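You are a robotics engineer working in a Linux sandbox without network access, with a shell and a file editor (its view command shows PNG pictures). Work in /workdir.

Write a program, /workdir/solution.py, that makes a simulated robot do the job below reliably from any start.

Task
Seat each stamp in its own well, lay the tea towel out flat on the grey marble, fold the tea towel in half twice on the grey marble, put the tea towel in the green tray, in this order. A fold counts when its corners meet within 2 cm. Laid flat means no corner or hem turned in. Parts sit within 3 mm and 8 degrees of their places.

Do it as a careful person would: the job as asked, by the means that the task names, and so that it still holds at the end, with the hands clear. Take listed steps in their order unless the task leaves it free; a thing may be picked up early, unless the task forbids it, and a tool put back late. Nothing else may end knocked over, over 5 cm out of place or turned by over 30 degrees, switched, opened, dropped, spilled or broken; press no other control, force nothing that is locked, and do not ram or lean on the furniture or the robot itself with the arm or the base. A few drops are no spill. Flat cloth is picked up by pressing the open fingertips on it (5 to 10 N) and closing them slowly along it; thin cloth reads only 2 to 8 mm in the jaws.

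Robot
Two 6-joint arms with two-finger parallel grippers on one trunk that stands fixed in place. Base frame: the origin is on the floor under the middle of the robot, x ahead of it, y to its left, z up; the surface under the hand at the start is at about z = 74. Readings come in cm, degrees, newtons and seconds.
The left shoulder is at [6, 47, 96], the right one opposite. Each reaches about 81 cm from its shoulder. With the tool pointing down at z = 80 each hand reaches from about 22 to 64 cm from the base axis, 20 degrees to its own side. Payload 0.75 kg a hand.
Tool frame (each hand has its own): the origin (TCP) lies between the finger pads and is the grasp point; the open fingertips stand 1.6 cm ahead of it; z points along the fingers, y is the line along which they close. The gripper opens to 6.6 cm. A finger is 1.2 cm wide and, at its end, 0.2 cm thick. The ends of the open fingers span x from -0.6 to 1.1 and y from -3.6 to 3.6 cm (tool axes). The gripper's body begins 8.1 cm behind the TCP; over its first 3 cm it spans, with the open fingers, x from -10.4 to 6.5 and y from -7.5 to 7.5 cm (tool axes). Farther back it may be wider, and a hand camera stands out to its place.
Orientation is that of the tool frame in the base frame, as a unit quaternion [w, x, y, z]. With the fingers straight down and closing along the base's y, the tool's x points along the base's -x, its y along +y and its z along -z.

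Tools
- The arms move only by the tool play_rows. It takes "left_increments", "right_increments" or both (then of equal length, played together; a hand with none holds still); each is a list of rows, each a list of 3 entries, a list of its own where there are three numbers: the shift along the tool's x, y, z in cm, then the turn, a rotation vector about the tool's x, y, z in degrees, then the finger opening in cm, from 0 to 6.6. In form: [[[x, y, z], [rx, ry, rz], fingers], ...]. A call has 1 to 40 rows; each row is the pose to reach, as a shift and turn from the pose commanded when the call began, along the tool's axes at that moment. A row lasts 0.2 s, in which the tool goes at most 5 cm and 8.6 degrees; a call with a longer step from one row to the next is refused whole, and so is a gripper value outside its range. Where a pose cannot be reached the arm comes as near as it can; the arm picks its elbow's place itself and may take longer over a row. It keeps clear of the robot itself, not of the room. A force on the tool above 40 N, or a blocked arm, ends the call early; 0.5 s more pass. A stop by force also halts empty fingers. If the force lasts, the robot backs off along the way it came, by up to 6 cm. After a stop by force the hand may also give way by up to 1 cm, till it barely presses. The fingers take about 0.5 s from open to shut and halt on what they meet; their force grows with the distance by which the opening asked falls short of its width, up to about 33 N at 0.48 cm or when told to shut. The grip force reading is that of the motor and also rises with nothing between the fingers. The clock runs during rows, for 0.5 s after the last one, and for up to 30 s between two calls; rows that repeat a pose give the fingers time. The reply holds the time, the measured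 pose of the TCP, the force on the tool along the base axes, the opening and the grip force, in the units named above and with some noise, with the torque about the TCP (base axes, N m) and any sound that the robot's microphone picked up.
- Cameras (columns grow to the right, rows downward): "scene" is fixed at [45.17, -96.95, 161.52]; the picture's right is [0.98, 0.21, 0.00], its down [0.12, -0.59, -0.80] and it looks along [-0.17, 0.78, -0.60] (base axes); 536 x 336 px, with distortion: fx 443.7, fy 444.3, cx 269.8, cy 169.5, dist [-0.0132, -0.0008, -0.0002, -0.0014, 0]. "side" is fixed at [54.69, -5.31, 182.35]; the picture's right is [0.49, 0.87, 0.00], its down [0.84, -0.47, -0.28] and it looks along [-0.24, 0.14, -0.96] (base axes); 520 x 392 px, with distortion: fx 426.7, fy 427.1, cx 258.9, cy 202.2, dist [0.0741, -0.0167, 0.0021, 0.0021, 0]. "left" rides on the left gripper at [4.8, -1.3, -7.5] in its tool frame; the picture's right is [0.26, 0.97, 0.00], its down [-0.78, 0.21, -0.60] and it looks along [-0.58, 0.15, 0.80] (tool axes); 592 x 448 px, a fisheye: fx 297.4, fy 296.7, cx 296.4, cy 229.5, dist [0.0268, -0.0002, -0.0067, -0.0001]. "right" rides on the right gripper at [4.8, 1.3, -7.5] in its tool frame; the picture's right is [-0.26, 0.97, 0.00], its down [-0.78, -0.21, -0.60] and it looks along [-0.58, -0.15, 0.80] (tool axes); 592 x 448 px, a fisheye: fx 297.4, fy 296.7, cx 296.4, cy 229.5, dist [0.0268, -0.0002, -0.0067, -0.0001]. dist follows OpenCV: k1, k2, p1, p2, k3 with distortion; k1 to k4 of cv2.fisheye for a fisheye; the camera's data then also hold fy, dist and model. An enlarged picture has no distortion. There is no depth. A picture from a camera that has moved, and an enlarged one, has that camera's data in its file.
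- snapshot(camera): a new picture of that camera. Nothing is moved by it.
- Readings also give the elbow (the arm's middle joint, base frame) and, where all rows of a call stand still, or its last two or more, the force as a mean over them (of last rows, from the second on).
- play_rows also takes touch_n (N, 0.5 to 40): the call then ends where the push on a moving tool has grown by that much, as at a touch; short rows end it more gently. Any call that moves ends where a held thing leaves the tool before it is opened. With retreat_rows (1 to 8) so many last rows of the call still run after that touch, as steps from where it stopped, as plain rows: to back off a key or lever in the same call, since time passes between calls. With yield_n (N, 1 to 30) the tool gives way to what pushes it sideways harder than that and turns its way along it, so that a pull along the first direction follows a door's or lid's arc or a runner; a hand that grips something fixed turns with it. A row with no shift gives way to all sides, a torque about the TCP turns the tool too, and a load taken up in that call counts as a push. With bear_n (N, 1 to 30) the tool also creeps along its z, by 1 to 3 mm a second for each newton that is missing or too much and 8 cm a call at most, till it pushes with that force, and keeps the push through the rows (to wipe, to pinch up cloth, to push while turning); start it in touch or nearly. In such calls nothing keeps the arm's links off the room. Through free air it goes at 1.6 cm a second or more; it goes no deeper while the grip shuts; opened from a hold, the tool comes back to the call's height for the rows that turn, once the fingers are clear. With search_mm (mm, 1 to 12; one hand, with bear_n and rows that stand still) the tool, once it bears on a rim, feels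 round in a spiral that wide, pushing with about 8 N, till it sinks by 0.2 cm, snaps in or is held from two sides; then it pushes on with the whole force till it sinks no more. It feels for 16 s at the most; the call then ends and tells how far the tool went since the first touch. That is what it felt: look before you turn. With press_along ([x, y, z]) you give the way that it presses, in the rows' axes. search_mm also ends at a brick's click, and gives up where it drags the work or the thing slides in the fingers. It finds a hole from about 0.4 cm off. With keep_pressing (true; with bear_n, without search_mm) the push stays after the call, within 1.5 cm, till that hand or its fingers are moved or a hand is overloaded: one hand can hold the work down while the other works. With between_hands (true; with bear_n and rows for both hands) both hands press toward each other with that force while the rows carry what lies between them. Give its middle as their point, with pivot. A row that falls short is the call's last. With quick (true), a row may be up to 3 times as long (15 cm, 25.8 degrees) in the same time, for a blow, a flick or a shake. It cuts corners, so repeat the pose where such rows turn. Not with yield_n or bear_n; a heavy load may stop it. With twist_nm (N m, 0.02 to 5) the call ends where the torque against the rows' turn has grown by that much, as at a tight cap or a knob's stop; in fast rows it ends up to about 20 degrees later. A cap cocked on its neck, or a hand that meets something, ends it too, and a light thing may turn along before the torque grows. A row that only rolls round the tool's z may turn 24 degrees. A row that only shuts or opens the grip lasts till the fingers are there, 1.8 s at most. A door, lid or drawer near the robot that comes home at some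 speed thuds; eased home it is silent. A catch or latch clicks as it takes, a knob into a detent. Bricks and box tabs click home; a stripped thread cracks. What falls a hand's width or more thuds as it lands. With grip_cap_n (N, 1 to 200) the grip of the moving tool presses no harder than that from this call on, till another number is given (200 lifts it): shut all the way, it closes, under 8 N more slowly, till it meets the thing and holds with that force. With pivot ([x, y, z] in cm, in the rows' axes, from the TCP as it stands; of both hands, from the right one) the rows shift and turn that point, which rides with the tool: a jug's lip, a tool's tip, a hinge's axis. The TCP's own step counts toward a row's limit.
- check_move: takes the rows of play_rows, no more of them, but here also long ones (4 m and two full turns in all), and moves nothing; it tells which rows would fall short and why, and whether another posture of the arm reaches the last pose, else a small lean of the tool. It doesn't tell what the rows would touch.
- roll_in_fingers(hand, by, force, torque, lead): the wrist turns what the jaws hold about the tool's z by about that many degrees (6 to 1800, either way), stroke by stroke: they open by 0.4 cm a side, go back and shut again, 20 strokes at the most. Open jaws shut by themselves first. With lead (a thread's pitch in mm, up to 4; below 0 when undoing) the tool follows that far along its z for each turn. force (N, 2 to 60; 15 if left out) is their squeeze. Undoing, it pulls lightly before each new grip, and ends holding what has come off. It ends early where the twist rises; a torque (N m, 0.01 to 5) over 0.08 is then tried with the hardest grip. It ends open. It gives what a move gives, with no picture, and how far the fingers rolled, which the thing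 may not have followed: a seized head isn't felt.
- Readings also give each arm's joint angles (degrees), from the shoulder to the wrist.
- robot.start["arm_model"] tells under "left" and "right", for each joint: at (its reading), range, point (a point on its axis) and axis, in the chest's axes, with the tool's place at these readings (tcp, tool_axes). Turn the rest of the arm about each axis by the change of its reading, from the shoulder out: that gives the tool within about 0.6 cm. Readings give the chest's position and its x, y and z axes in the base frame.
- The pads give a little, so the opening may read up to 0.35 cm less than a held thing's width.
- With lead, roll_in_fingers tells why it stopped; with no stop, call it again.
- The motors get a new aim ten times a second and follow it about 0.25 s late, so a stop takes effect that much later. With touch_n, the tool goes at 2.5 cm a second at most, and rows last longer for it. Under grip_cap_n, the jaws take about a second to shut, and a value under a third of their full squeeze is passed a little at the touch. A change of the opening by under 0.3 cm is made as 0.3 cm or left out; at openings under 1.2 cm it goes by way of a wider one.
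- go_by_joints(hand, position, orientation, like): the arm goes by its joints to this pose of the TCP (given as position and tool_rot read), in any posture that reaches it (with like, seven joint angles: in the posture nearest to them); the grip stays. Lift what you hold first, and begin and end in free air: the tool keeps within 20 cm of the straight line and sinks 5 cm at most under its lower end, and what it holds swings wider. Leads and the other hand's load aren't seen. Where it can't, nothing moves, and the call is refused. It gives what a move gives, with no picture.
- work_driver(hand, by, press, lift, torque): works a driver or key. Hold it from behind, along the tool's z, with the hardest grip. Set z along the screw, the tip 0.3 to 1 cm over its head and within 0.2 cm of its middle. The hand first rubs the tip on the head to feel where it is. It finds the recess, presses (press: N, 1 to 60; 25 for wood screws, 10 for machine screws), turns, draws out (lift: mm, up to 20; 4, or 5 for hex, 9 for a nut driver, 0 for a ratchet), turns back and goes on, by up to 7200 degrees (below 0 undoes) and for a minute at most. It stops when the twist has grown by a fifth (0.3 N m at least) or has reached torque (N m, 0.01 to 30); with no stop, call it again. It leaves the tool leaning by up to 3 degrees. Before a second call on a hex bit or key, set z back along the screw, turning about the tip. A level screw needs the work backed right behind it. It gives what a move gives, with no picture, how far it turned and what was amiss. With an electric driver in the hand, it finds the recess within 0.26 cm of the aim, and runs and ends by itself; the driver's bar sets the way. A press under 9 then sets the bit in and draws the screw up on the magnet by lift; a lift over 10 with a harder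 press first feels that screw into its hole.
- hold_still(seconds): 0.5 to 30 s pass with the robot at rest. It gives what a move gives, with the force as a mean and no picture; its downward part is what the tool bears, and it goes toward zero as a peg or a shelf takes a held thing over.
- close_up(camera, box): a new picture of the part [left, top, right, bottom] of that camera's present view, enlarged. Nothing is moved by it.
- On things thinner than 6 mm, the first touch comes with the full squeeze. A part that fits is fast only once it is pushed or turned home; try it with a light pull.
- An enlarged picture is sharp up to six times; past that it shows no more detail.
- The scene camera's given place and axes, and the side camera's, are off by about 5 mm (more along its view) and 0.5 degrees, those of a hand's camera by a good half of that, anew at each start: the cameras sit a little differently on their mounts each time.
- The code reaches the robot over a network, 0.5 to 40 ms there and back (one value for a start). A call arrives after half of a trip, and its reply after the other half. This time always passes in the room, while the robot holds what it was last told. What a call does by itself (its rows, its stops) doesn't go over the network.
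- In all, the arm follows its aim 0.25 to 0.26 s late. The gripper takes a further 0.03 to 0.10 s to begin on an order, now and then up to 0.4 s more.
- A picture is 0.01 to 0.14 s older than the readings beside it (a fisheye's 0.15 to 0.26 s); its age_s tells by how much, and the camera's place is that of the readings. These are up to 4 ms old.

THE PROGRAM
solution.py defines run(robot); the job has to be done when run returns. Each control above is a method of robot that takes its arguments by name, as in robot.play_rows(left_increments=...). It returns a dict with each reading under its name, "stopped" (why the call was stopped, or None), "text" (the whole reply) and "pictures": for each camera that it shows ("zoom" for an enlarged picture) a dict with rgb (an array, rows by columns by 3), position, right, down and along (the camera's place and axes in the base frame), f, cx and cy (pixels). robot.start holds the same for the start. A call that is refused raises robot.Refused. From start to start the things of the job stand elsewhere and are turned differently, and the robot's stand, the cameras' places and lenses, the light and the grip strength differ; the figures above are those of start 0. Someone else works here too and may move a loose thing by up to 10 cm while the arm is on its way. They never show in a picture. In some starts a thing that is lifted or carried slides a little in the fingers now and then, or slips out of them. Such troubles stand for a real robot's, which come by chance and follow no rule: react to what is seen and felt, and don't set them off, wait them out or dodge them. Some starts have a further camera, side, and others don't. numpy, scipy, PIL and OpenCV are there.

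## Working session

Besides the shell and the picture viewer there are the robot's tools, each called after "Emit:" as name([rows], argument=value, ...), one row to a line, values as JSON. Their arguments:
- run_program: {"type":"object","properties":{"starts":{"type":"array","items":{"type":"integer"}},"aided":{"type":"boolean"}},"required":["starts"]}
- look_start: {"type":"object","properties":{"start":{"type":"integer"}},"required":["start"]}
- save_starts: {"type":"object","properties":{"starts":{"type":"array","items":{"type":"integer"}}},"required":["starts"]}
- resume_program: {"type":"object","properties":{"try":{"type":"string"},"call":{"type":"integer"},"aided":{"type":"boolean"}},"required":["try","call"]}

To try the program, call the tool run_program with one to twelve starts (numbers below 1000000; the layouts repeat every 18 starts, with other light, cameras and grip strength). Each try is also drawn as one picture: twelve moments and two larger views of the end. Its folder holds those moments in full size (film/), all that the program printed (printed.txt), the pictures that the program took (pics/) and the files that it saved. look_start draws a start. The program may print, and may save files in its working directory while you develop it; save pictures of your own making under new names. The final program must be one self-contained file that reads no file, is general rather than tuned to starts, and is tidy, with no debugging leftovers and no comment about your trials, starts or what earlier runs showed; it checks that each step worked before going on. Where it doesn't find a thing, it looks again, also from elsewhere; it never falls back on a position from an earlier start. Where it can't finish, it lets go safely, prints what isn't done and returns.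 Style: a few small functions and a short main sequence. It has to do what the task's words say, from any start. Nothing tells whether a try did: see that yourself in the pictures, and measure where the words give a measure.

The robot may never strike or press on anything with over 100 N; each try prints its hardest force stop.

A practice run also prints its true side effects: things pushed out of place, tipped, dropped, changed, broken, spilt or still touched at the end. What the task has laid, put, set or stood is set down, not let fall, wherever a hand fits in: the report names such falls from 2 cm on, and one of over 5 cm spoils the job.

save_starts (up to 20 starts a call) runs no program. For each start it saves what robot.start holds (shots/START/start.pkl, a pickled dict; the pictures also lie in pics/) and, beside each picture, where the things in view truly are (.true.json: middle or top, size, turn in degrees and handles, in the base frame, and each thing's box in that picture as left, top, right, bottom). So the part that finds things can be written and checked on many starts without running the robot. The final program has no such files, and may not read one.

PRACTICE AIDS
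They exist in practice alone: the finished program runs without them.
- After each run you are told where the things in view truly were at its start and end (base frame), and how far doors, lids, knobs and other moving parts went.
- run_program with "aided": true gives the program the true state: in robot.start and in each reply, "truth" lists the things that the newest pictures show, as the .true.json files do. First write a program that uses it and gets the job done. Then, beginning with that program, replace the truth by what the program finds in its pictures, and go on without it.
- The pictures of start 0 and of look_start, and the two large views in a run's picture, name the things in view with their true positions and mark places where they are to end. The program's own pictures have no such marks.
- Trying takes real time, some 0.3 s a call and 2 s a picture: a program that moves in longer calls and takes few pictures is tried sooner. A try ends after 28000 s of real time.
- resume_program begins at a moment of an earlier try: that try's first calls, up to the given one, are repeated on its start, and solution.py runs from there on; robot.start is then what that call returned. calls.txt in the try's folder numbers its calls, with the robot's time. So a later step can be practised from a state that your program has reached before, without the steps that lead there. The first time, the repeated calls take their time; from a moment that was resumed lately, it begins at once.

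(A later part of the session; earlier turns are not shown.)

Emit:
run_program(starts=[0,2,3,4,7,8,9,10,11,15,16,17], aided=true)

```text
start 0: the program ran to its end; ended at 290 s after 162 calls; force stops 0; side effects: towel tray was pushed out of place; towel tray is still touched; picture: runs/073_start0/film.png
truly, at the start (base frame, cm): round biscuit stamp middle [28.8, -30.0, 77.2], turned -2.0 degrees; square biscuit stamp middle [34.5, -14.3, 77.2], turned -65.0 degrees; six-sided biscuit stamp middle [33.1, -20.7, 77.2], turned -178.0 degrees; oval biscuit stamp middle [40.5, -20.7, 77.2], turned -116.0 degrees; three-sided biscuit stamp middle [35.0, -29.0, 77.2], turned -125.0 degrees; diamond biscuit stamp middle [27.0, -23.3, 77.2], turned 98.0 degrees; oblong biscuit stamp middle [41.7, -14.4, 77.2], turned 112.0 degrees; tea towel middle [40.2, 24.0, 75.6], its own corners [[40.7, 9.8, 74.1], [46.1, 22.7, 74.1], [33.3, 34.6, 74.1], [37.0, 27.4, 76.8]], 24% lying open; grey marble top [41.0, 15.0, 74.0], turned -90.0 degrees; towel tray top [39.8, 46.5, 74.4], turned -97.0 degrees; drying board middle [40.5, -21.5, 74.5], turned -90.0 degrees; stamp holder middle [50.8, -21.5, 75.8], turned -90.0 degrees; skinning box front clip middle [37.0, -35.1, 74.6], turned to 0.0 degrees (shut 0.0, open 90.0); green tray middle [39.8, 46.5, 75.1], turned -97.0 degrees
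truly, at the end (base frame, cm): round biscuit stamp middle [28.8, -30.0, 77.2], turned -2.0 degrees; square biscuit stamp middle [33.7, -14.8, 77.2], turned -71.0 degrees; six-sided biscuit stamp middle [33.1, -20.7, 77.2], turned -179.0 degrees; oval biscuit stamp middle [38.6, -24.6, 76.2], turned 34.0 degrees; three-sided biscuit stamp middle [35.0, -29.1, 77.2], turned -125.0 degrees; diamond biscuit stamp middle [27.0, -23.3, 77.2], turned 98.0 degrees; oblong biscuit stamp middle [43.8, -11.9, 77.2], turned 81.0 degrees; tea towel middle [43.1, 11.6, 74.7], its own corners [[40.5, 14.5, 78.0], [30.5, 6.3, 74.1], [53.9, -10.2, 74.1], [31.1, 22.7, 74.7]], 37% lying open; grey marble top [41.0, 15.0, 74.0], turned -90.0 degrees; towel tray top [30.4, -16.7, 80.7], turned -73.0 degrees; grid middle [30.5, -64.0, 76.4], turned -90.0 degrees; skinning box back clip middle [37.0, -49.8, 74.6], turned to 0.0 degrees (shut 0.0, open 90.0); skinning box right clip middle [26.7, -42.5, 74.6], turned to 0.0 degrees (shut 0.0, open 90.0); skinning box middle [46.0, -64.0, 77.5], turned -90.0 degrees; skinning box lid middle [37.0, -42.5, 75.7], turned -180.0 degrees; skinning box front clip middle [37.0, -35.1, 74.6], turned to 0.0 degrees (shut 0.0, open 90.0)
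truly, parts that move: skinning box front clip turns from 0 (shut) to 90 (open) degrees: 0 at the start, 0 to 0 on the way, 0 at the end; skinning box back clip turns from 0 (shut) to 90 (open) degrees: 0 at the start, 0 to 0 on the way, 0 at the end; skinning box right clip turns from 0 (shut) to 90 (open) degrees: 0 at the start, 0 to 0 on the way, 0 at the end; second window handle turns from 0 (shut) to 90 (open) degrees: 0 at the start, 0 to 0 on the way, 0 at the end; skinning box left clip turns from 0 (shut) to 90 (open) degrees: 0 at the start, 0 to 0 on the way, 0 at the end

start 2: the program ran to its end; ended at 297 s after 173 calls; force stops 0; side effects: tea towel is still touched; picture: runs/073_start2/film.png
truly, at the start (base frame, cm): round biscuit stamp middle [28.0, -18.7, 77.2], turned -90.0 degrees; square biscuit stamp middle [40.8, -17.9, 77.2], turned -83.0 degrees; six-sided biscuit stamp middle [29.8, -11.9, 77.2], turned -71.0 degrees; oval biscuit stamp middle [35.8, -2.7, 77.2], turned -148.0 degrees; three-sided biscuit stamp middle [35.0, -19.1, 77.2], turned -125.0 degrees; diamond biscuit stamp middle [28.0, -4.3, 77.2], turned -120.0 degrees; oblong biscuit stamp middle [41.3, -6.9, 77.2], turned -108.0 degrees; tea towel middle [37.9, 28.4, 75.8], its own corners [[39.0, 15.1, 74.1], [43.9, 29.3, 74.1], [32.1, 39.6, 74.1], [32.9, 31.1, 76.6]], 20% lying open; grey marble top [41.0, 25.0, 74.0], turned -90.0 degrees; towel tray top [39.6, 56.6, 74.4], turned -78.0 degrees; drying board middle [40.5, -11.5, 74.5], turned -90.0 degrees; stamp holder middle [50.8, -11.5, 75.8], turned -90.0 degrees; skinning box front clip middle [37.0, -25.1, 74.6], turned to 0.0 degrees (shut 0.0, open 90.0); skinning box lid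 middle [37.0, -32.5, 75.7], turned -180.0 degrees; skinning box right clip middle [26.7, -32.5, 74.6], turned to 0.0 degrees (shut 0.0, open 90.0); green tray middle [39.6, 56.6, 75.1], turned -78.0 degrees
truly, at the end (base frame, cm): round biscuit stamp middle [28.0, -18.7, 77.2], turned -90.0 degrees; square biscuit stamp middle [40.8, -17.9, 77.2], turned -83.0 degrees; six-sided biscuit stamp middle [29.8, -11.9, 77.2], turned -71.0 degrees; oval biscuit stamp middle [35.8, -2.7, 77.2], turned -148.0 degrees; three-sided biscuit stamp middle [35.0, -19.1, 77.2], turned -125.0 degrees; diamond biscuit stamp middle [28.0, -4.3, 77.2], turned -120.0 degrees; oblong biscuit stamp middle [41.3, -6.9, 77.2], turned -108.0 degrees; tea towel middle [21.7, -3.4, 75.1], its own corners [[28.7, -6.8, 75.2], [16.3, 0.7, 69.3], [17.0, -2.7, 60.5], [19.7, 0.3, 70.0]], 15% lying open; grey marble top [41.0, 25.0, 74.0], turned -90.0 degrees; towel tray top [39.6, 56.6, 74.4], turned -78.0 degrees; grid middle [30.5, -54.0, 76.4], turned -90.0 degrees; tray middle [32.0, -74.5, 74.8], turned -90.0 degrees; skinning box middle [46.0, -54.0, 77.5], turned -90.0 degrees; skinning box back clip middle [37.0, -39.9, 74.6], turned to 0.0 degrees (shut 0.0, open 90.0); skinning box right clip middle [26.7, -32.5, 74.6], turned to 0.0 degrees (shut 0.0, open 90.0); skinning box lid middle [37.0, -32.5, 75.7], turned -180.0 degrees
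truly, parts that move: skinning box front clip turns from 0 (shut) to 90 (open) degrees: 0 at the start, 0 to 0 on the way, 0 at the end; skinning box right clip turns from 0 (shut) to 90 (open) degrees: 0 at the start, 0 to 0 on the way, 0 at the end; skinning box back clip turns from 0 (shut) to 90 (open) degrees: 0 at the start, 0 to 0 on the way, 0 at the end; skinning box left clip turns from 0 (shut) to 90 (open) degrees: 0 at the start, 0 to 0 on the way, 0 at the end

start 3: the program ran to its end; ended at 341 s after 209 calls; force stops 0; side effects: none; picture: runs/073_start3/film.png
truly, at the start (base frame, cm): round biscuit stamp middle [28.0, -28.7, 77.2], turned -90.0 degrees; square biscuit stamp middle [34.3, -12.0, 77.2], turned 57.0 degrees; six-sided biscuit stamp middle [28.0, -21.5, 77.2], turned -75.0 degrees; oval biscuit stamp middle [34.5, -21.5, 77.2], turned -40.0 degrees; three-sided biscuit stamp middle [40.1, -30.8, 77.2], turned -94.0 degrees; diamond biscuit stamp middle [28.0, -14.3, 77.2], turned -120.0 degrees; oblong biscuit stamp middle [39.5, -20.4, 77.2], turned -88.0 degrees; tea towel middle [39.1, 15.1, 76.0], its own corners [[41.6, 1.1, 74.1], [45.0, 14.7, 74.1], [32.0, 25.9, 74.1], [31.2, 15.6, 74.1]], 21% lying open; grey marble top [41.0, 15.0, 74.0], turned -90.0 degrees; towel tray top [39.0, 49.5, 74.4], turned -90.0 degrees; drying board middle [40.5, -21.5, 74.5], turned -90.0 degrees; stamp holder middle [50.8, -21.5, 75.8], turned -90.0 degrees; skinning box front clip middle [37.0, -35.1, 74.6], turned to 0.0 degrees (shut 0.0, open 90.0); skinning box lid middle [37.0, -42.5, 75.7], turned -180.0 degrees; skinning box left clip middle [47.3, -42.5, 74.6], turned to 0.0 degrees (shut 0.0,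 open 90.0); skinning box right clip middle [26.7, -42.5, 74.6], turned to 0.0 degrees (shut 0.0, open 90.0)
truly, at the end (base frame, cm): round biscuit stamp middle [28.0, -28.7, 77.2], turned -90.0 degrees; square biscuit stamp middle [34.3, -12.0, 77.2], turned 57.0 degrees; six-sided biscuit stamp middle [28.0, -21.5, 77.2], turned -75.0 degrees; oval biscuit stamp middle [34.5, -21.5, 77.2], turned -40.0 degrees; three-sided biscuit stamp middle [40.1, -30.8, 77.2], turned -94.0 degrees; diamond biscuit stamp middle [28.0, -14.3, 77.2], turned -120.0 degrees; oblong biscuit stamp middle [39.5, -20.4, 77.2], turned -88.0 degrees; tea towel middle [42.0, 13.5, 74.2], its own corners [[27.9, 35.3, 75.1], [26.5, -8.1, 74.1], [56.5, -9.2, 74.2], [57.5, 35.0, 74.1]], 96% lying open; grey marble top [41.0, 15.0, 74.0], turned -90.0 degrees; towel tray top [39.0, 49.5, 74.4], turned -90.0 degrees; grid middle [30.5, -64.0, 76.4], turned -90.0 degrees; skinning box back clip middle [37.0, -49.9, 74.6], turned to 0.0 degrees (shut 0.0, open 90.0); skinning box right clip middle [26.7, -42.5, 74.6], turned to 0.0 degrees (shut 0.0, open 90.0); skinning box middle [46.0, -64.0, 77.5], turned -90.0 degrees; skinning box lid middle [37.0, -42.5, 75.7], turned -180.0 degrees; skinning box front clip middle [37.0, -35.1, 74.6], turned to 0.0 degrees (shut 0.0, open 90.0)
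truly, parts that move: skinning box front clip turns from 0 (shut) to 90 (open) degrees: 0 at the start, 0 to 0 on the way, 0 at the end; skinning box left clip turns from 0 (shut) to 90 (open) degrees: 0 at the start, 0 to 0 on the way, 0 at the end; skinning box right clip turns from 0 (shut) to 90 (open) degrees: 0 at the start, 0 to 0 on the way, 0 at the end; skinning box back clip turns from 0 (shut) to 90 (open) degrees: 0 at the start, 0 to 0 on the way, 0 at the end; second window handle turns from 0 (shut) to 90 (open) degrees: 0 at the start, 0 to 0 on the way, 0 at the end

start 4: the program ran to its end; ended at 390 s after 226 calls; force stops 0; side effects: none; picture: runs/073_start4/film.png
truly, at the start (base frame, cm): round biscuit stamp middle [29.1, -30.1, 77.2], turned -31.0 degrees; square biscuit stamp middle [36.2, -15.6, 77.2], turned 69.0 degrees; six-sided biscuit stamp middle [28.0, -21.5, 77.2], turned -75.0 degrees; oval biscuit stamp middle [34.5, -21.5, 77.2], turned -40.0 degrees; three-sided biscuit stamp middle [38.6, -27.3, 77.2], turned 175.0 degrees; diamond biscuit stamp middle [27.8, -11.7, 77.2], turned 104.0 degrees; oblong biscuit stamp middle [40.7, -21.5, 77.2], turned -80.0 degrees; tea towel middle [38.8, 14.7, 75.9], its own corners [[41.0, 0.6, 74.1], [44.5, 13.3, 74.1], [32.8, 25.9, 74.1], [35.9, 16.9, 77.2]], 21% lying open; grey marble top [41.0, 15.0, 74.0], turned -90.0 degrees; towel tray top [39.6, 49.3, 74.4], turned -90.0 degrees; drying board middle [40.5, -21.5, 74.5], turned -90.0 degrees; stamp holder middle [50.8, -21.5, 75.8], turned -90.0 degrees; skinning box front clip middle [37.0, -35.1, 74.6], turned to 0.0 degrees (shut 0.0, open 90.0); skinning box lid middle [37.0, -42.5, 75.7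], turned -180.0 degrees; skinning box right clip middle [26.7, -42.5, 74.6], turned to 0.0 degrees (shut 0.0, open 90.0); skinning box left clip middle [47.3, -42.5, 74.6], turned to 0.0 degrees (shut 0.0, open 90.0)
truly, at the end (base frame, cm): round biscuit stamp middle [29.1, -30.1, 77.2], turned -31.0 degrees; square biscuit stamp middle [36.2, -15.6, 77.2], turned 69.0 degrees; six-sided biscuit stamp middle [28.0, -21.5, 77.2], turned -75.0 degrees; oval biscuit stamp middle [34.5, -21.5, 77.2], turned -40.0 degrees; three-sided biscuit stamp middle [38.6, -27.3, 77.2], turned 175.0 degrees; diamond biscuit stamp middle [27.8, -11.7, 77.2], turned 104.0 degrees; oblong biscuit stamp middle [40.7, -21.5, 77.2], turned -80.0 degrees; tea towel middle [39.7, 49.3, 74.8], its own corners [[51.0, 42.8, 74.7], [50.4, 42.5, 74.7], [51.1, 42.6, 74.8], [51.2, 44.2, 75.0]], 26% lying open; grey marble top [41.0, 15.0, 74.0], turned -90.0 degrees; towel tray top [39.6, 49.3, 74.4], turned -90.0 degrees; grid middle [30.5, -64.0, 76.4], turned -90.0 degrees; skinning box back clip middle [37.0, -49.9, 74.6], turned to 0.0 degrees (shut 0.0, open 90.0); skinning box right clip middle [26.7, -42.5, 74.6], turned to 0.0 degrees (shut 0.0, open 90.0); skinning box lid middle [37.0, -42.5, 75.7], turned -180.0 degrees; skinning box middle [46.0, -64.0, 77.5], turned -90.0 degrees; skinning box front clip middle [37.0, -35.1, 74.6], turned to 0.0 degrees (shut 0.0, open 90.0)
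truly, parts that move: skinning box front clip turns from 0 (shut) to 90 (open) degrees: 0 at the start, 0 to 0 on the way, 0 at the end; skinning box right clip turns from 0 (shut) to 90 (open) degrees: 0 at the start, 0 to 0 on the way, 0 at the end; skinning box left clip turns from 0 (shut) to 90 (open) degrees: 0 at the start, 0 to 0 on the way, 0 at the end; skinning box back clip turns from 0 (shut) to 90 (open) degrees: 0 at the start, 0 to 0 on the way, 0 at the end; second window handle turns from 0 (shut) to 90 (open) degrees: 0 at the start, 0 to 0 on the way, 0 at the end

start 7: the program ran to its end; ended at 295 s after 168 calls; force stops 0; side effects: none; picture: runs/073_start7/film.png
truly, at the start (base frame, cm): round biscuit stamp middle [28.0, -28.7, 77.2], turned -90.0 degrees; square biscuit stamp middle [34.5, -14.3, 77.2], turned -65.0 degrees; six-sided biscuit stamp middle [41.8, -15.2, 77.2], turned -96.0 degrees; oval biscuit stamp middle [32.7, -20.8, 77.2], turned 84.0 degrees; three-sided biscuit stamp middle [35.0, -29.1, 77.2], turned -125.0 degrees; diamond biscuit stamp middle [28.0, -14.3, 77.2], turned -120.0 degrees; oblong biscuit stamp middle [41.0, -28.0, 77.2], turned 81.0 degrees; tea towel middle [42.4, 16.1, 76.2], its own corners [[42.5, 2.0, 74.1], [48.3, 15.3, 74.1], [36.4, 26.2, 74.1], [38.7, 16.0, 78.1]], 20% lying open; grey marble top [41.0, 15.0, 74.0], turned -90.0 degrees; towel tray top [40.4, 47.6, 74.4], turned -89.0 degrees; drying board middle [40.5, -21.5, 74.5], turned -90.0 degrees; green tray middle [40.4, 47.6, 75.1], turned -89.0 degrees; stamp holder middle [50.8, -21.5, 75.8], turned -90.0 degrees; skinning box front clip middle [37.0, -35.1, 74.6], turned to 0.0 degrees (shut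 0.0, open 90.0)
truly, at the end (base frame, cm): round biscuit stamp middle [28.0, -28.7, 77.2], turned -90.0 degrees; square biscuit stamp middle [34.5, -14.3, 77.2], turned -65.0 degrees; six-sided biscuit stamp middle [41.8, -15.2, 77.2], turned -96.0 degrees; oval biscuit stamp middle [32.7, -20.8, 77.2], turned 84.0 degrees; three-sided biscuit stamp middle [35.0, -29.1, 77.2], turned -125.0 degrees; diamond biscuit stamp middle [28.0, -14.3, 77.2], turned -120.0 degrees; oblong biscuit stamp middle [41.0, -28.0, 77.2], turned 81.0 degrees; tea towel middle [48.9, 17.5, 75.5], its own corners [[47.6, 25.2, 74.1], [50.9, 8.1, 74.1], [43.0, 5.7, 74.1], [53.3, 22.5, 77.0]], 20% lying open; grey marble top [41.0, 15.0, 74.0], turned -90.0 degrees; towel tray top [40.4, 47.6, 74.4], turned -89.0 degrees; grid middle [30.5, -64.0, 76.4], turned -90.0 degrees; skinning box back clip middle [37.0, -49.9, 74.6], turned to 0.0 degrees (shut 0.0, open 90.0); skinning box right clip middle [26.7, -42.5, 74.6], turned to 0.0 degrees (shut 0.0, open 90.0); skinning box middle [46.0, -64.0, 77.5], turned -90.0 degrees; skinning box lid middle [37.0, -42.5, 75.7], turned -180.0 degrees; skinning box front clip middle [37.0, -35.1, 74.6], turned to 0.0 degrees (shut 0.0, open 90.0)
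truly, parts that move: skinning box front clip turns from 0 (shut) to 90 (open) degrees: 0 at the start, 0 to 0 on the way, 0 at the end; skinning box back clip turns from 0 (shut) to 90 (open) degrees: 0 at the start, 0 to 0 on the way, 0 at the end; skinning box right clip turns from 0 (shut) to 90 (open) degrees: 0 at the start, 0 to 0 on the way, 0 at the end; second window handle turns from 0 (shut) to 90 (open) degrees: 0 at the start, 0 to 0 on the way, 0 at the end; skinning box left clip turns from 0 (shut) to 90 (open) degrees: 0 at the start, 0 to 0 on the way, 0 at the end

start 8: the program ran to its end; ended at 280 s after 172 calls; force stops 0; side effects: none; picture: runs/073_start8/film.png
truly, at the start (base frame, cm): round biscuit stamp middle [28.0, -38.7, 77.2], turned -90.0 degrees; square biscuit stamp middle [34.5, -24.3, 77.2], turned -65.0 degrees; six-sided biscuit stamp middle [28.0, -31.5, 77.2], turned -75.0 degrees; oval biscuit stamp middle [34.5, -31.5, 77.2], turned -40.0 degrees; three-sided biscuit stamp middle [35.0, -39.1, 77.2], turned -125.0 degrees; diamond biscuit stamp middle [28.0, -24.3, 77.2], turned -120.0 degrees; oblong biscuit stamp middle [40.7, -27.4, 77.2], turned 66.0 degrees; tea towel middle [36.1, 6.6, 76.0], its own corners [[38.2, -7.8, 74.1], [41.7, 5.4, 74.1], [28.4, 16.1, 74.1], [32.7, 9.0, 77.0]], 21% lying open; grey marble top [41.0, 5.0, 74.0], turned -90.0 degrees; towel tray top [40.8, 36.4, 74.4], turned -88.0 degrees; stamp holder middle [50.8, -31.5, 75.8], turned -90.0 degrees; drying board middle [40.5, -31.5, 74.5], turned -90.0 degrees; skinning box front clip middle [37.0, -45.1, 74.6], turned to 0.0 degrees (shut 0.0, open 90.0); skinning box left clip middle [47.3, -52.5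, 74.6], turned to 0.0 degrees (shut 0.0, open 90.0); skinning box lid middle [37.0, -52.5, 75.7], turned -180.0 degrees; skinning box back clip middle [37.0, -59.9, 74.6], turned to 0.0 degrees (shut 0.0, open 90.0)
truly, at the end (base frame, cm): round biscuit stamp middle [28.0, -38.7, 77.2], turned -90.0 degrees; square biscuit stamp middle [34.5, -24.3, 77.2], turned -65.0 degrees; six-sided biscuit stamp middle [28.0, -31.5, 77.2], turned -75.0 degrees; oval biscuit stamp middle [34.5, -31.5, 77.2], turned -40.0 degrees; three-sided biscuit stamp middle [35.0, -39.1, 77.2], turned -125.0 degrees; diamond biscuit stamp middle [28.0, -24.3, 77.2], turned -120.0 degrees; oblong biscuit stamp middle [40.7, -27.4, 77.2], turned 66.0 degrees; tea towel middle [41.7, 3.0, 74.1], its own corners [[26.8, 25.4, 74.2], [26.7, -18.9, 74.1], [57.4, -19.6, 74.1], [52.3, 20.9, 74.1]], 98% lying open; grey marble top [41.0, 5.0, 74.0], turned -90.0 degrees; towel tray top [40.8, 36.4, 74.4], turned -88.0 degrees; skinning box right clip middle [26.7, -52.5, 74.6], turned to 0.0 degrees (shut 0.0, open 90.0); skinning box back clip middle [37.0, -59.9, 74.6], turned to 0.0 degrees (shut 0.0, open 90.0); skinning box lid middle [37.0, -52.5, 75.7], turned -180.0 degrees; grid middle [30.5, -74.0, 76.4], turned -90.0 degrees; skinning box front clip middle [37.0, -45.1, 74.6], turned to 0.0 degrees (shut 0.0, open 90.0); skinning box left clip middle [47.3, -52.5, 74.6], turned to 0.0 degrees (shut 0.0, open 90.0)
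truly, parts that move: skinning box front clip turns from 0 (shut) to 90 (open) degrees: 0 at the start, 0 to 0 on the way, 0 at the end; skinning box left clip turns from 0 (shut) to 90 (open) degrees: 0 at the start, 0 to 0 on the way, 0 at the end; skinning box back clip turns from 0 (shut) to 90 (open) degrees: 0 at the start, 0 to 0 on the way, 0 at the end; skinning box right clip turns from 0 (shut) to 90 (open) degrees: 0 at the start, 0 to 0 on the way, 0 at the end; second window handle turns from 0 (shut) to 90 (open) degrees: 0 at the start, 0 to 0 on the way, 0 at the end

start 9: the program ran to its end; ended at 290 s after 179 calls; force stops 0; side effects: none; picture: runs/073_start9/film.png
truly, at the start (base frame, cm): round biscuit stamp middle [28.0, -28.7, 77.2], turned -90.0 degrees; square biscuit stamp middle [40.1, -12.8, 77.2], turned -52.0 degrees; six-sided biscuit stamp middle [28.0, -21.5, 77.2], turned -75.0 degrees; oval biscuit stamp middle [34.5, -21.5, 77.2], turned -40.0 degrees; three-sided biscuit stamp middle [35.0, -29.1, 77.2], turned -125.0 degrees; diamond biscuit stamp middle [28.0, -14.3, 77.2], turned -120.0 degrees; oblong biscuit stamp middle [40.7, -21.5, 77.2], turned -80.0 degrees; tea towel middle [37.7, 21.2, 75.9], its own corners [[38.7, 8.0, 74.1], [43.0, 22.6, 74.1], [29.7, 32.1, 74.1], [35.6, 23.5, 77.4]], 20% lying open; grey marble top [41.0, 15.0, 74.0], turned -90.0 degrees; towel tray top [39.4, 48.3, 74.4], turned -84.0 degrees; drying board middle [40.5, -21.5, 74.5], turned -90.0 degrees; stamp holder middle [50.8, -21.5, 75.8], turned -90.0 degrees; skinning box front clip middle [37.0, -35.1, 74.6], turned to 0.0 degrees (shut 0.0, open 90.0); skinning box lid middle [37.0, -42.5,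 75.7], turned -180.0 degrees; skinning box right clip middle [26.7, -42.5, 74.6], turned to 0.0 degrees (shut 0.0, open 90.0); skinning box left clip middle [47.3, -42.5, 74.6], turned to 0.0 degrees (shut 0.0, open 90.0)
truly, at the end (base frame, cm): round biscuit stamp middle [28.0, -28.7, 77.2], turned -90.0 degrees; square biscuit stamp middle [40.1, -12.8, 77.2], turned -52.0 degrees; six-sided biscuit stamp middle [28.0, -21.5, 77.2], turned -75.0 degrees; oval biscuit stamp middle [34.5, -21.5, 77.2], turned -40.0 degrees; three-sided biscuit stamp middle [35.0, -29.1, 77.2], turned -125.0 degrees; diamond biscuit stamp middle [28.0, -14.3, 77.2], turned -120.0 degrees; oblong biscuit stamp middle [40.7, -21.5, 77.2], turned -80.0 degrees; tea towel middle [43.5, 13.5, 75.0], its own corners [[38.8, 27.2, 74.1], [53.3, -7.7, 74.1], [39.0, 1.7, 74.1], [36.6, 23.5, 75.8]], 36% lying open; grey marble top [41.0, 15.0, 74.0], turned -90.0 degrees; towel tray top [39.4, 48.3, 74.4], turned -84.0 degrees; grid middle [30.5, -64.0, 76.4], turned -90.0 degrees; skinning box back clip middle [37.0, -49.9, 74.6], turned to 0.0 degrees (shut 0.0, open 90.0); skinning box right clip middle [26.7, -42.5, 74.6], turned to 0.0 degrees (shut 0.0, open 90.0); skinning box middle [46.0, -64.0, 77.5], turned -90.0 degrees; skinning box lid middle [37.0, -42.5, 75.7], turned -180.0 degrees; skinning box front clip middle [37.0, -35.1, 74.6], turned to 0.0 degrees (shut 0.0, open 90.0)
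truly, parts that move: skinning box front clip turns from 0 (shut) to 90 (open) degrees: 0 at the start, 0 to 0 on the way, 0 at the end; skinning box right clip turns from 0 (shut) to 90 (open) degrees: 0 at the start, 0 to 0 on the way, 0 at the end; skinning box left clip turns from 0 (shut) to 90 (open) degrees: 0 at the start, 0 to 0 on the way, 0 at the end; skinning box back clip turns from 0 (shut) to 90 (open) degrees: 0 at the start, 0 to 0 on the way, 0 at the end; second window handle turns from 0 (shut) to 90 (open) degrees: 0 at the start, 0 to 0 on the way, 0 at the end

start 10: the program ran to its end; ended at 327 s after 191 calls; force stops 0; side effects: none; picture: runs/073_start10/film.png
truly, at the start (base frame, cm): round biscuit stamp middle [28.0, -28.7, 77.2], turned -90.0 degrees; square biscuit stamp middle [34.5, -14.3, 77.2], turned -65.0 degrees; six-sided biscuit stamp middle [27.8, -22.8, 77.2], turned -129.0 degrees; oval biscuit stamp middle [34.5, -21.5, 77.2], turned -40.0 degrees; three-sided biscuit stamp middle [35.0, -29.1, 77.2], turned -125.0 degrees; diamond biscuit stamp middle [28.0, -14.3, 77.2], turned -120.0 degrees; oblong biscuit stamp middle [40.7, -21.5, 77.2], turned -80.0 degrees; tea towel middle [36.2, 18.1, 75.9], its own corners [[38.4, 4.9, 74.1], [42.3, 17.3, 74.1], [29.1, 28.1, 74.1], [32.6, 19.4, 77.5]], 21% lying open; grey marble top [41.0, 15.0, 74.0], turned -90.0 degrees; towel tray top [41.4, 49.3, 74.4], turned -91.0 degrees; drying board middle [40.5, -21.5, 74.5], turned -90.0 degrees; stamp holder middle [50.8, -21.5, 75.8], turned -90.0 degrees; skinning box front clip middle [37.0, -35.1, 74.6], turned to 0.0 degrees (shut 0.0, open 90.0); skinning box lid middle [37.0, -42.5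, 75.7], turned -180.0 degrees; skinning box right clip middle [26.7, -42.5, 74.6], turned to 0.0 degrees (shut 0.0, open 90.0); skinning box left clip middle [47.3, -42.5, 74.6], turned to 0.0 degrees (shut 0.0, open 90.0)
truly, at the end (base frame, cm): round biscuit stamp middle [28.0, -28.7, 77.2], turned -90.0 degrees; square biscuit stamp middle [34.5, -14.3, 77.2], turned -65.0 degrees; six-sided biscuit stamp middle [27.8, -22.8, 77.2], turned -129.0 degrees; oval biscuit stamp middle [34.5, -21.5, 77.2], turned -40.0 degrees; three-sided biscuit stamp middle [35.0, -29.1, 77.2], turned -125.0 degrees; diamond biscuit stamp middle [28.0, -14.3, 77.2], turned -120.0 degrees; oblong biscuit stamp middle [40.7, -21.5, 77.2], turned -80.0 degrees; tea towel middle [42.0, 14.0, 74.1], its own corners [[57.1, 36.2, 74.6], [57.4, -8.3, 74.1], [27.2, -8.1, 74.1], [26.4, 35.6, 74.1]], 98% lying open; grey marble top [41.0, 15.0, 74.0], turned -90.0 degrees; towel tray top [41.4, 49.3, 74.4], turned -91.0 degrees; grid middle [30.5, -64.0, 76.4], turned -90.0 degrees; skinning box back clip middle [37.0, -49.9, 74.6], turned to 0.0 degrees (shut 0.0, open 90.0); skinning box right clip middle [26.7, -42.5, 74.6], turned to 0.0 degrees (shut 0.0, open 90.0); skinning box middle [46.0, -64.0, 77.5], turned -90.0 degrees; skinning box lid middle [37.0, -42.5, 75.7], turned -180.0 degrees; skinning box front clip middle [37.0, -35.1, 74.6], turned to 0.0 degrees (shut 0.0, open 90.0)
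truly, parts that move: skinning box front clip turns from 0 (shut) to 90 (open) degrees: 0 at the start, 0 to 0 on the way, 0 at the end; skinning box right clip turns from 0 (shut) to 90 (open) degrees: 0 at the start, 0 to 0 on the way, 0 at the end; skinning box left clip turns from 0 (shut) to 90 (open) degrees: 0 at the start, 0 to 0 on the way, 0 at the end; skinning box back clip turns from 0 (shut) to 90 (open) degrees: 0 at the start, 0 to 0 on the way, 0 at the end; second window handle turns from 0 (shut) to 90 (open) degrees: 0 at the start, 0 to 0 on the way, 0 at the end

start 11: the program ran to its end; ended at 373 s after 224 calls; force stops 0; side effects: none; picture: runs/073_start11/film.png
truly, at the start (base frame, cm): round biscuit stamp middle [27.8, -30.9, 77.2], turned 30.0 degrees; square biscuit stamp middle [35.4, -16.0, 77.2], turned -8.0 degrees; six-sided biscuit stamp middle [28.0, -21.5, 77.2], turned -75.0 degrees; oval biscuit stamp middle [33.9, -26.2, 77.2], turned -84.0 degrees; three-sided biscuit stamp middle [40.7, -30.3, 77.2], turned 64.0 degrees; diamond biscuit stamp middle [29.0, -14.8, 77.2], turned 111.0 degrees; oblong biscuit stamp middle [41.6, -20.2, 77.2], turned -113.0 degrees; tea towel middle [36.1, 17.8, 76.0], its own corners [[37.5, 4.4, 74.1], [41.8, 17.6, 74.1], [28.6, 26.4, 74.1], [32.1, 16.2, 77.8]], 20% lying open; grey marble top [41.0, 15.0, 74.0], turned -90.0 degrees; towel tray top [40.5, 49.0, 74.4], turned -88.0 degrees; drying board middle [40.5, -21.5, 74.5], turned -90.0 degrees; stamp holder middle [50.8, -21.5, 75.8], turned -90.0 degrees; skinning box front clip middle [37.0, -35.1, 74.6], turned to 0.0 degrees (shut 0.0, open 90.0); skinning box lid middle [37.0, -42.5, 75.7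], turned -180.0 degrees; green tray middle [40.5, 49.0, 75.1], turned -88.0 degrees; skinning box left clip middle [47.3, -42.5, 74.6], turned to 0.0 degrees (shut 0.0, open 90.0)
truly, at the end (base frame, cm): round biscuit stamp middle [27.8, -30.9, 77.2], turned 30.0 degrees; square biscuit stamp middle [35.4, -16.0, 77.2], turned -8.0 degrees; six-sided biscuit stamp middle [28.0, -21.5, 77.2], turned -75.0 degrees; oval biscuit stamp middle [33.9, -26.2, 77.2], turned -84.0 degrees; three-sided biscuit stamp middle [40.7, -30.3, 77.2], turned 64.0 degrees; diamond biscuit stamp middle [29.0, -14.8, 77.2], turned 111.0 degrees; oblong biscuit stamp middle [41.6, -20.2, 77.2], turned -113.0 degrees; tea towel middle [40.4, 48.8, 74.8], its own corners [[51.3, 41.6, 74.5], [51.1, 41.6, 74.7], [50.7, 40.3, 74.5], [50.6, 41.9, 75.0]], 26% lying open; grey marble top [41.0, 15.0, 74.0], turned -90.0 degrees; towel tray top [40.5, 49.0, 74.4], turned -88.0 degrees; grid middle [30.5, -64.0, 76.4], turned -90.0 degrees; skinning box back clip middle [37.0, -49.9, 74.6], turned to 0.0 degrees (shut 0.0, open 90.0); skinning box right clip middle [26.7, -42.5, 74.6], turned to 0.0 degrees (shut 0.0, open 90.0); skinning box lid middle [37.0, -42.5, 75.7], turned -180.0 degrees; skinning box middle [46.0, -64.0, 77.5], turned -90.0 degrees; skinning box front clip middle [37.0, -35.1, 74.6], turned to 0.0 degrees (shut 0.0, open 90.0)
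truly, parts that move: skinning box front clip turns from 0 (shut) to 90 (open) degrees: 0 at the start, 0 to 0 on the way, 0 at the end; skinning box left clip turns from 0 (shut) to 90 (open) degrees: 0 at the start, 0 to 0 on the way, 0 at the end; skinning box back clip turns from 0 (shut) to 90 (open) degrees: 0 at the start, 0 to 0 on the way, 0 at the end; skinning box right clip turns from 0 (shut) to 90 (open) degrees: 0 at the start, 0 to 0 on the way, 0 at the end; second window handle turns from 0 (shut) to 90 (open) degrees: 0 at the start, 0 to 0 on the way, 0 at the end

start 15: the program ran to its end; ended at 307 s after 170 calls; force stops 0; side effects: none; picture: runs/073_start15/film.png
truly, at the start (base frame, cm): round biscuit stamp middle [27.6, -25.4, 77.2], turned 52.0 degrees; square biscuit stamp middle [41.7, -29.4, 77.2], turned -114.0 degrees; six-sided biscuit stamp middle [36.5, -12.8, 77.2], turned -109.0 degrees; oval biscuit stamp middle [34.5, -21.5, 77.2], turned -40.0 degrees; three-sided biscuit stamp middle [35.0, -29.1, 77.2], turned -125.0 degrees; diamond biscuit stamp middle [29.6, -15.7, 77.2], turned 6.0 degrees; oblong biscuit stamp middle [41.7, -17.1, 77.2], turned 80.0 degrees; tea towel middle [38.7, 14.9, 76.0], its own corners [[40.0, 1.8, 74.1], [44.3, 13.2, 74.1], [32.3, 27.4, 74.1], [35.4, 17.8, 77.2]], 20% lying open; grey marble top [41.0, 15.0, 74.0], turned -90.0 degrees; towel tray top [40.6, 48.8, 74.4], turned -93.0 degrees; drying board middle [40.5, -21.5, 74.5], turned -90.0 degrees; stamp holder middle [50.8, -21.5, 75.8], turned -90.0 degrees; skinning box front clip middle [37.0, -35.1, 74.6], turned to 0.0 degrees (shut 0.0, open 90.0); green tray middle [40.6, 48.8, 75.1], turned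 -93.0 degrees; skinning box lid middle [37.0, -42.5, 75.7], turned -180.0 degrees; skinning box right clip middle [26.7, -42.5, 74.6], turned to 0.0 degrees (shut 0.0, open 90.0)
truly, at the end (base frame, cm): round biscuit stamp middle [27.6, -25.4, 77.2], turned 52.0 degrees; square biscuit stamp middle [41.7, -29.4, 77.2], turned -114.0 degrees; six-sided biscuit stamp middle [36.5, -12.8, 77.2], turned -109.0 degrees; oval biscuit stamp middle [34.5, -21.5, 77.2], turned -40.0 degrees; three-sided biscuit stamp middle [35.0, -29.1, 77.2], turned -125.0 degrees; diamond biscuit stamp middle [29.6, -15.7, 77.2], turned 6.0 degrees; oblong biscuit stamp middle [41.7, -17.1, 77.2], turned 80.0 degrees; tea towel middle [43.2, 15.6, 74.8], its own corners [[28.6, 20.2, 74.1], [54.6, -4.8, 74.5], [30.0, 11.3, 74.6], [36.7, 27.5, 74.1]], 40% lying open; grey marble top [41.0, 15.0, 74.0], turned -90.0 degrees; towel tray top [40.6, 48.8, 74.4], turned -93.0 degrees; grid middle [30.5, -64.0, 76.4], turned -90.0 degrees; skinning box back clip middle [37.0, -49.9, 74.6], turned to 0.0 degrees (shut 0.0, open 90.0); skinning box right clip middle [26.7, -42.5, 74.6], turned to 0.0 degrees (shut 0.0, open 90.0); skinning box middle [46.0, -64.0, 77.5], turned -90.0 degrees; skinning box lid middle [37.0, -42.5, 75.7], turned -180.0 degrees; skinning box front clip middle [37.0, -35.1, 74.6], turned to 0.0 degrees (shut 0.0, open 90.0)
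truly, parts that move: skinning box front clip turns from 0 (shut) to 90 (open) degrees: 0 at the start, 0 to 0 on the way, 0 at the end; skinning box right clip turns from 0 (shut) to 90 (open) degrees: 0 at the start, 0 to 0 on the way, 0 at the end; skinning box back clip turns from 0 (shut) to 90 (open) degrees: 0 at the start, 0 to 0 on the way, 0 at the end; second window handle turns from 0 (shut) to 90 (open) degrees: 0 at the start, 0 to 0 on the way, 0 at the end; skinning box left clip turns from 0 (shut) to 90 (open) degrees: 0 at the start, 0 to 0 on the way, 0 at the end

start 16: the program ran to its end; ended at 372 s after 224 calls; force stops 0; side effects: none; picture: runs/073_start16/film.png
truly, at the start (base frame, cm): round biscuit stamp middle [28.0, -28.7, 77.2], turned -90.0 degrees; square biscuit stamp middle [34.3, -13.0, 77.2], turned 147.0 degrees; six-sided biscuit stamp middle [28.0, -21.5, 77.2], turned -75.0 degrees; oval biscuit stamp middle [39.7, -21.9, 77.2], turned -86.0 degrees; three-sided biscuit stamp middle [35.0, -29.1, 77.2], turned -125.0 degrees; diamond biscuit stamp middle [28.0, -14.3, 77.2], turned -120.0 degrees; oblong biscuit stamp middle [41.3, -15.2, 77.2], turned -5.0 degrees; tea towel middle [41.9, 20.6, 75.9], its own corners [[42.8, 7.1, 74.1], [48.3, 19.0, 74.1], [36.8, 33.2, 74.1], [36.0, 21.5, 76.1]], 21% lying open; grey marble top [41.0, 15.0, 74.0], turned -90.0 degrees; towel tray top [41.1, 46.8, 74.4], turned -93.0 degrees; drying board middle [40.5, -21.5, 74.5], turned -90.0 degrees; stamp holder middle [50.8, -21.5, 75.8], turned -90.0 degrees; skinning box front clip middle [37.0, -35.1, 74.6], turned to 0.0 degrees (shut 0.0, open 90.0); skinning box lid middle [37.0, -42.5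, 75.7], turned -180.0 degrees; skinning box right clip middle [26.7, -42.5, 74.6], turned to 0.0 degrees (shut 0.0, open 90.0); skinning box left clip middle [47.3, -42.5, 74.6], turned to 0.0 degrees (shut 0.0, open 90.0)
truly, at the end (base frame, cm): round biscuit stamp middle [28.0, -28.7, 77.2], turned -90.0 degrees; square biscuit stamp middle [34.3, -13.0, 77.2], turned 147.0 degrees; six-sided biscuit stamp middle [28.0, -21.5, 77.2], turned -75.0 degrees; oval biscuit stamp middle [39.7, -21.9, 77.2], turned -86.0 degrees; three-sided biscuit stamp middle [35.0, -29.1, 77.2], turned -125.0 degrees; diamond biscuit stamp middle [28.0, -14.3, 77.2], turned -120.0 degrees; oblong biscuit stamp middle [41.3, -15.2, 77.2], turned -5.0 degrees; tea towel middle [40.9, 47.8, 75.0], its own corners [[53.9, 41.9, 76.0], [51.3, 39.6, 74.7], [49.7, 40.4, 75.2], [49.5, 39.9, 75.4]], 27% lying open; grey marble top [41.0, 15.0, 74.0], turned -90.0 degrees; towel tray top [41.1, 46.8, 74.4], turned -93.0 degrees; grid middle [30.5, -64.0, 76.4], turned -90.0 degrees; skinning box back clip middle [37.0, -49.9, 74.6], turned to 0.0 degrees (shut 0.0, open 90.0); skinning box right clip middle [26.7, -42.5, 74.6], turned to 0.0 degrees (shut 0.0, open 90.0); skinning box middle [46.0, -64.0, 77.5], turned -90.0 degrees; skinning box lid middle [37.0, -42.5, 75.7], turned -180.0 degrees; green tray middle [41.1, 46.8, 75.1], turned -93.0 degrees
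truly, parts that move: skinning box front clip turns from 0 (shut) to 90 (open) degrees: 0 at the start, 0 to 0 on the way, 0 at the end; skinning box right clip turns from 0 (shut) to 90 (open) degrees: 0 at the start, 0 to 0 on the way, 0 at the end; skinning box left clip turns from 0 (shut) to 90 (open) degrees: 0 at the start, 0 to 0 on the way, 0 at the end; skinning box back clip turns from 0 (shut) to 90 (open) degrees: 0 at the start, 0 to 0 on the way, 0 at the end; second window handle turns from 0 (shut) to 90 (open) degrees: 0 at the start, 0 to 0 on the way, 0 at the end

start 17: the program ran to its end; ended at 289 s after 180 calls; force stops 0; side effects: none; picture: runs/073_start17/film.png
truly, at the start (base frame, cm): round biscuit stamp middle [28.0, -28.7, 77.2], turned -90.0 degrees; square biscuit stamp middle [35.9, -11.6, 77.2], turned -72.0 degrees; six-sided biscuit stamp middle [32.0, -20.7, 77.2], turned -94.0 degrees; oval biscuit stamp middle [41.4, -28.2, 77.2], turned 171.0 degrees; three-sided biscuit stamp middle [35.0, -29.1, 77.2], turned -125.0 degrees; diamond biscuit stamp middle [28.0, -14.3, 77.2], turned -120.0 degrees; oblong biscuit stamp middle [38.9, -22.0, 77.2], turned 153.0 degrees; tea towel middle [34.9, 23.1, 75.9], its own corners [[37.4, 9.1, 74.1], [41.1, 23.6, 74.2], [27.9, 33.9, 74.1], [30.0, 25.8, 76.5]], 21% lying open; grey marble top [41.0, 15.0, 74.0], turned -90.0 degrees; towel tray top [39.2, 48.5, 74.4], turned -94.0 degrees; green tray middle [39.2, 48.5, 75.1], turned -94.0 degrees; drying board middle [40.5, -21.5, 74.5], turned -90.0 degrees; stamp holder middle [50.8, -21.5, 75.8], turned -90.0 degrees; skinning box front clip middle [37.0, -35.1, 74.6], turned to 0.0 degrees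 (shut 0.0, open 90.0)
truly, at the end (base frame, cm): round biscuit stamp middle [28.0, -28.7, 77.2], turned -90.0 degrees; square biscuit stamp middle [35.9, -11.6, 77.2], turned -72.0 degrees; six-sided biscuit stamp middle [32.0, -20.7, 77.2], turned -94.0 degrees; oval biscuit stamp middle [41.4, -28.2, 77.2], turned 171.0 degrees; three-sided biscuit stamp middle [35.0, -29.1, 77.2], turned -125.0 degrees; diamond biscuit stamp middle [28.0, -14.3, 77.2], turned -120.0 degrees; oblong biscuit stamp middle [38.9, -22.0, 77.2], turned 153.0 degrees; tea towel middle [41.3, 13.8, 74.2], its own corners [[24.9, 34.5, 74.2], [26.9, -8.4, 74.2], [52.4, -7.4, 74.1], [55.9, 36.0, 74.2]], 96% lying open; grey marble top [41.0, 15.0, 74.0], turned -90.0 degrees; towel tray top [39.2, 48.5, 74.4], turned -94.0 degrees; grid middle [30.5, -64.0, 76.4], turned -90.0 degrees; skinning box back clip middle [37.0, -49.9, 74.6], turned to 0.0 degrees (shut 0.0, open 90.0); skinning box right clip middle [26.7, -42.5, 74.6], turned to 0.0 degrees (shut 0.0, open 90.0); skinning box middle [46.0, -64.0, 77.5], turned -90.0 degrees; skinning box lid middle [37.0, -42.5, 75.7], turned -180.0 degrees; skinning box front clip middle [37.0, -35.1, 74.6], turned to 0.0 degrees (shut 0.0, open 90.0)
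truly, parts that move: skinning box front clip turns from 0 (shut) to 90 (open) degrees: 0 at the start, 0 to 0 on the way, 0 at the end; skinning box back clip turns from 0 (shut) to 90 (open) degrees: 0 at the start, 0 to 0 on the way, 0 at the end; skinning box right clip turns from 0 (shut) to 90 (open) degrees: 0 at the start, 0 to 0 on the way, 0 at the end; second window handle turns from 0 (shut) to 90 (open) degrees: 0 at the start, 0 to 0 on the way, 0 at the end; skinning box left clip turns from 0 (shut) to 90 (open) degrees: 0 at the start, 0 to 0 on the way, 0 at the end
```

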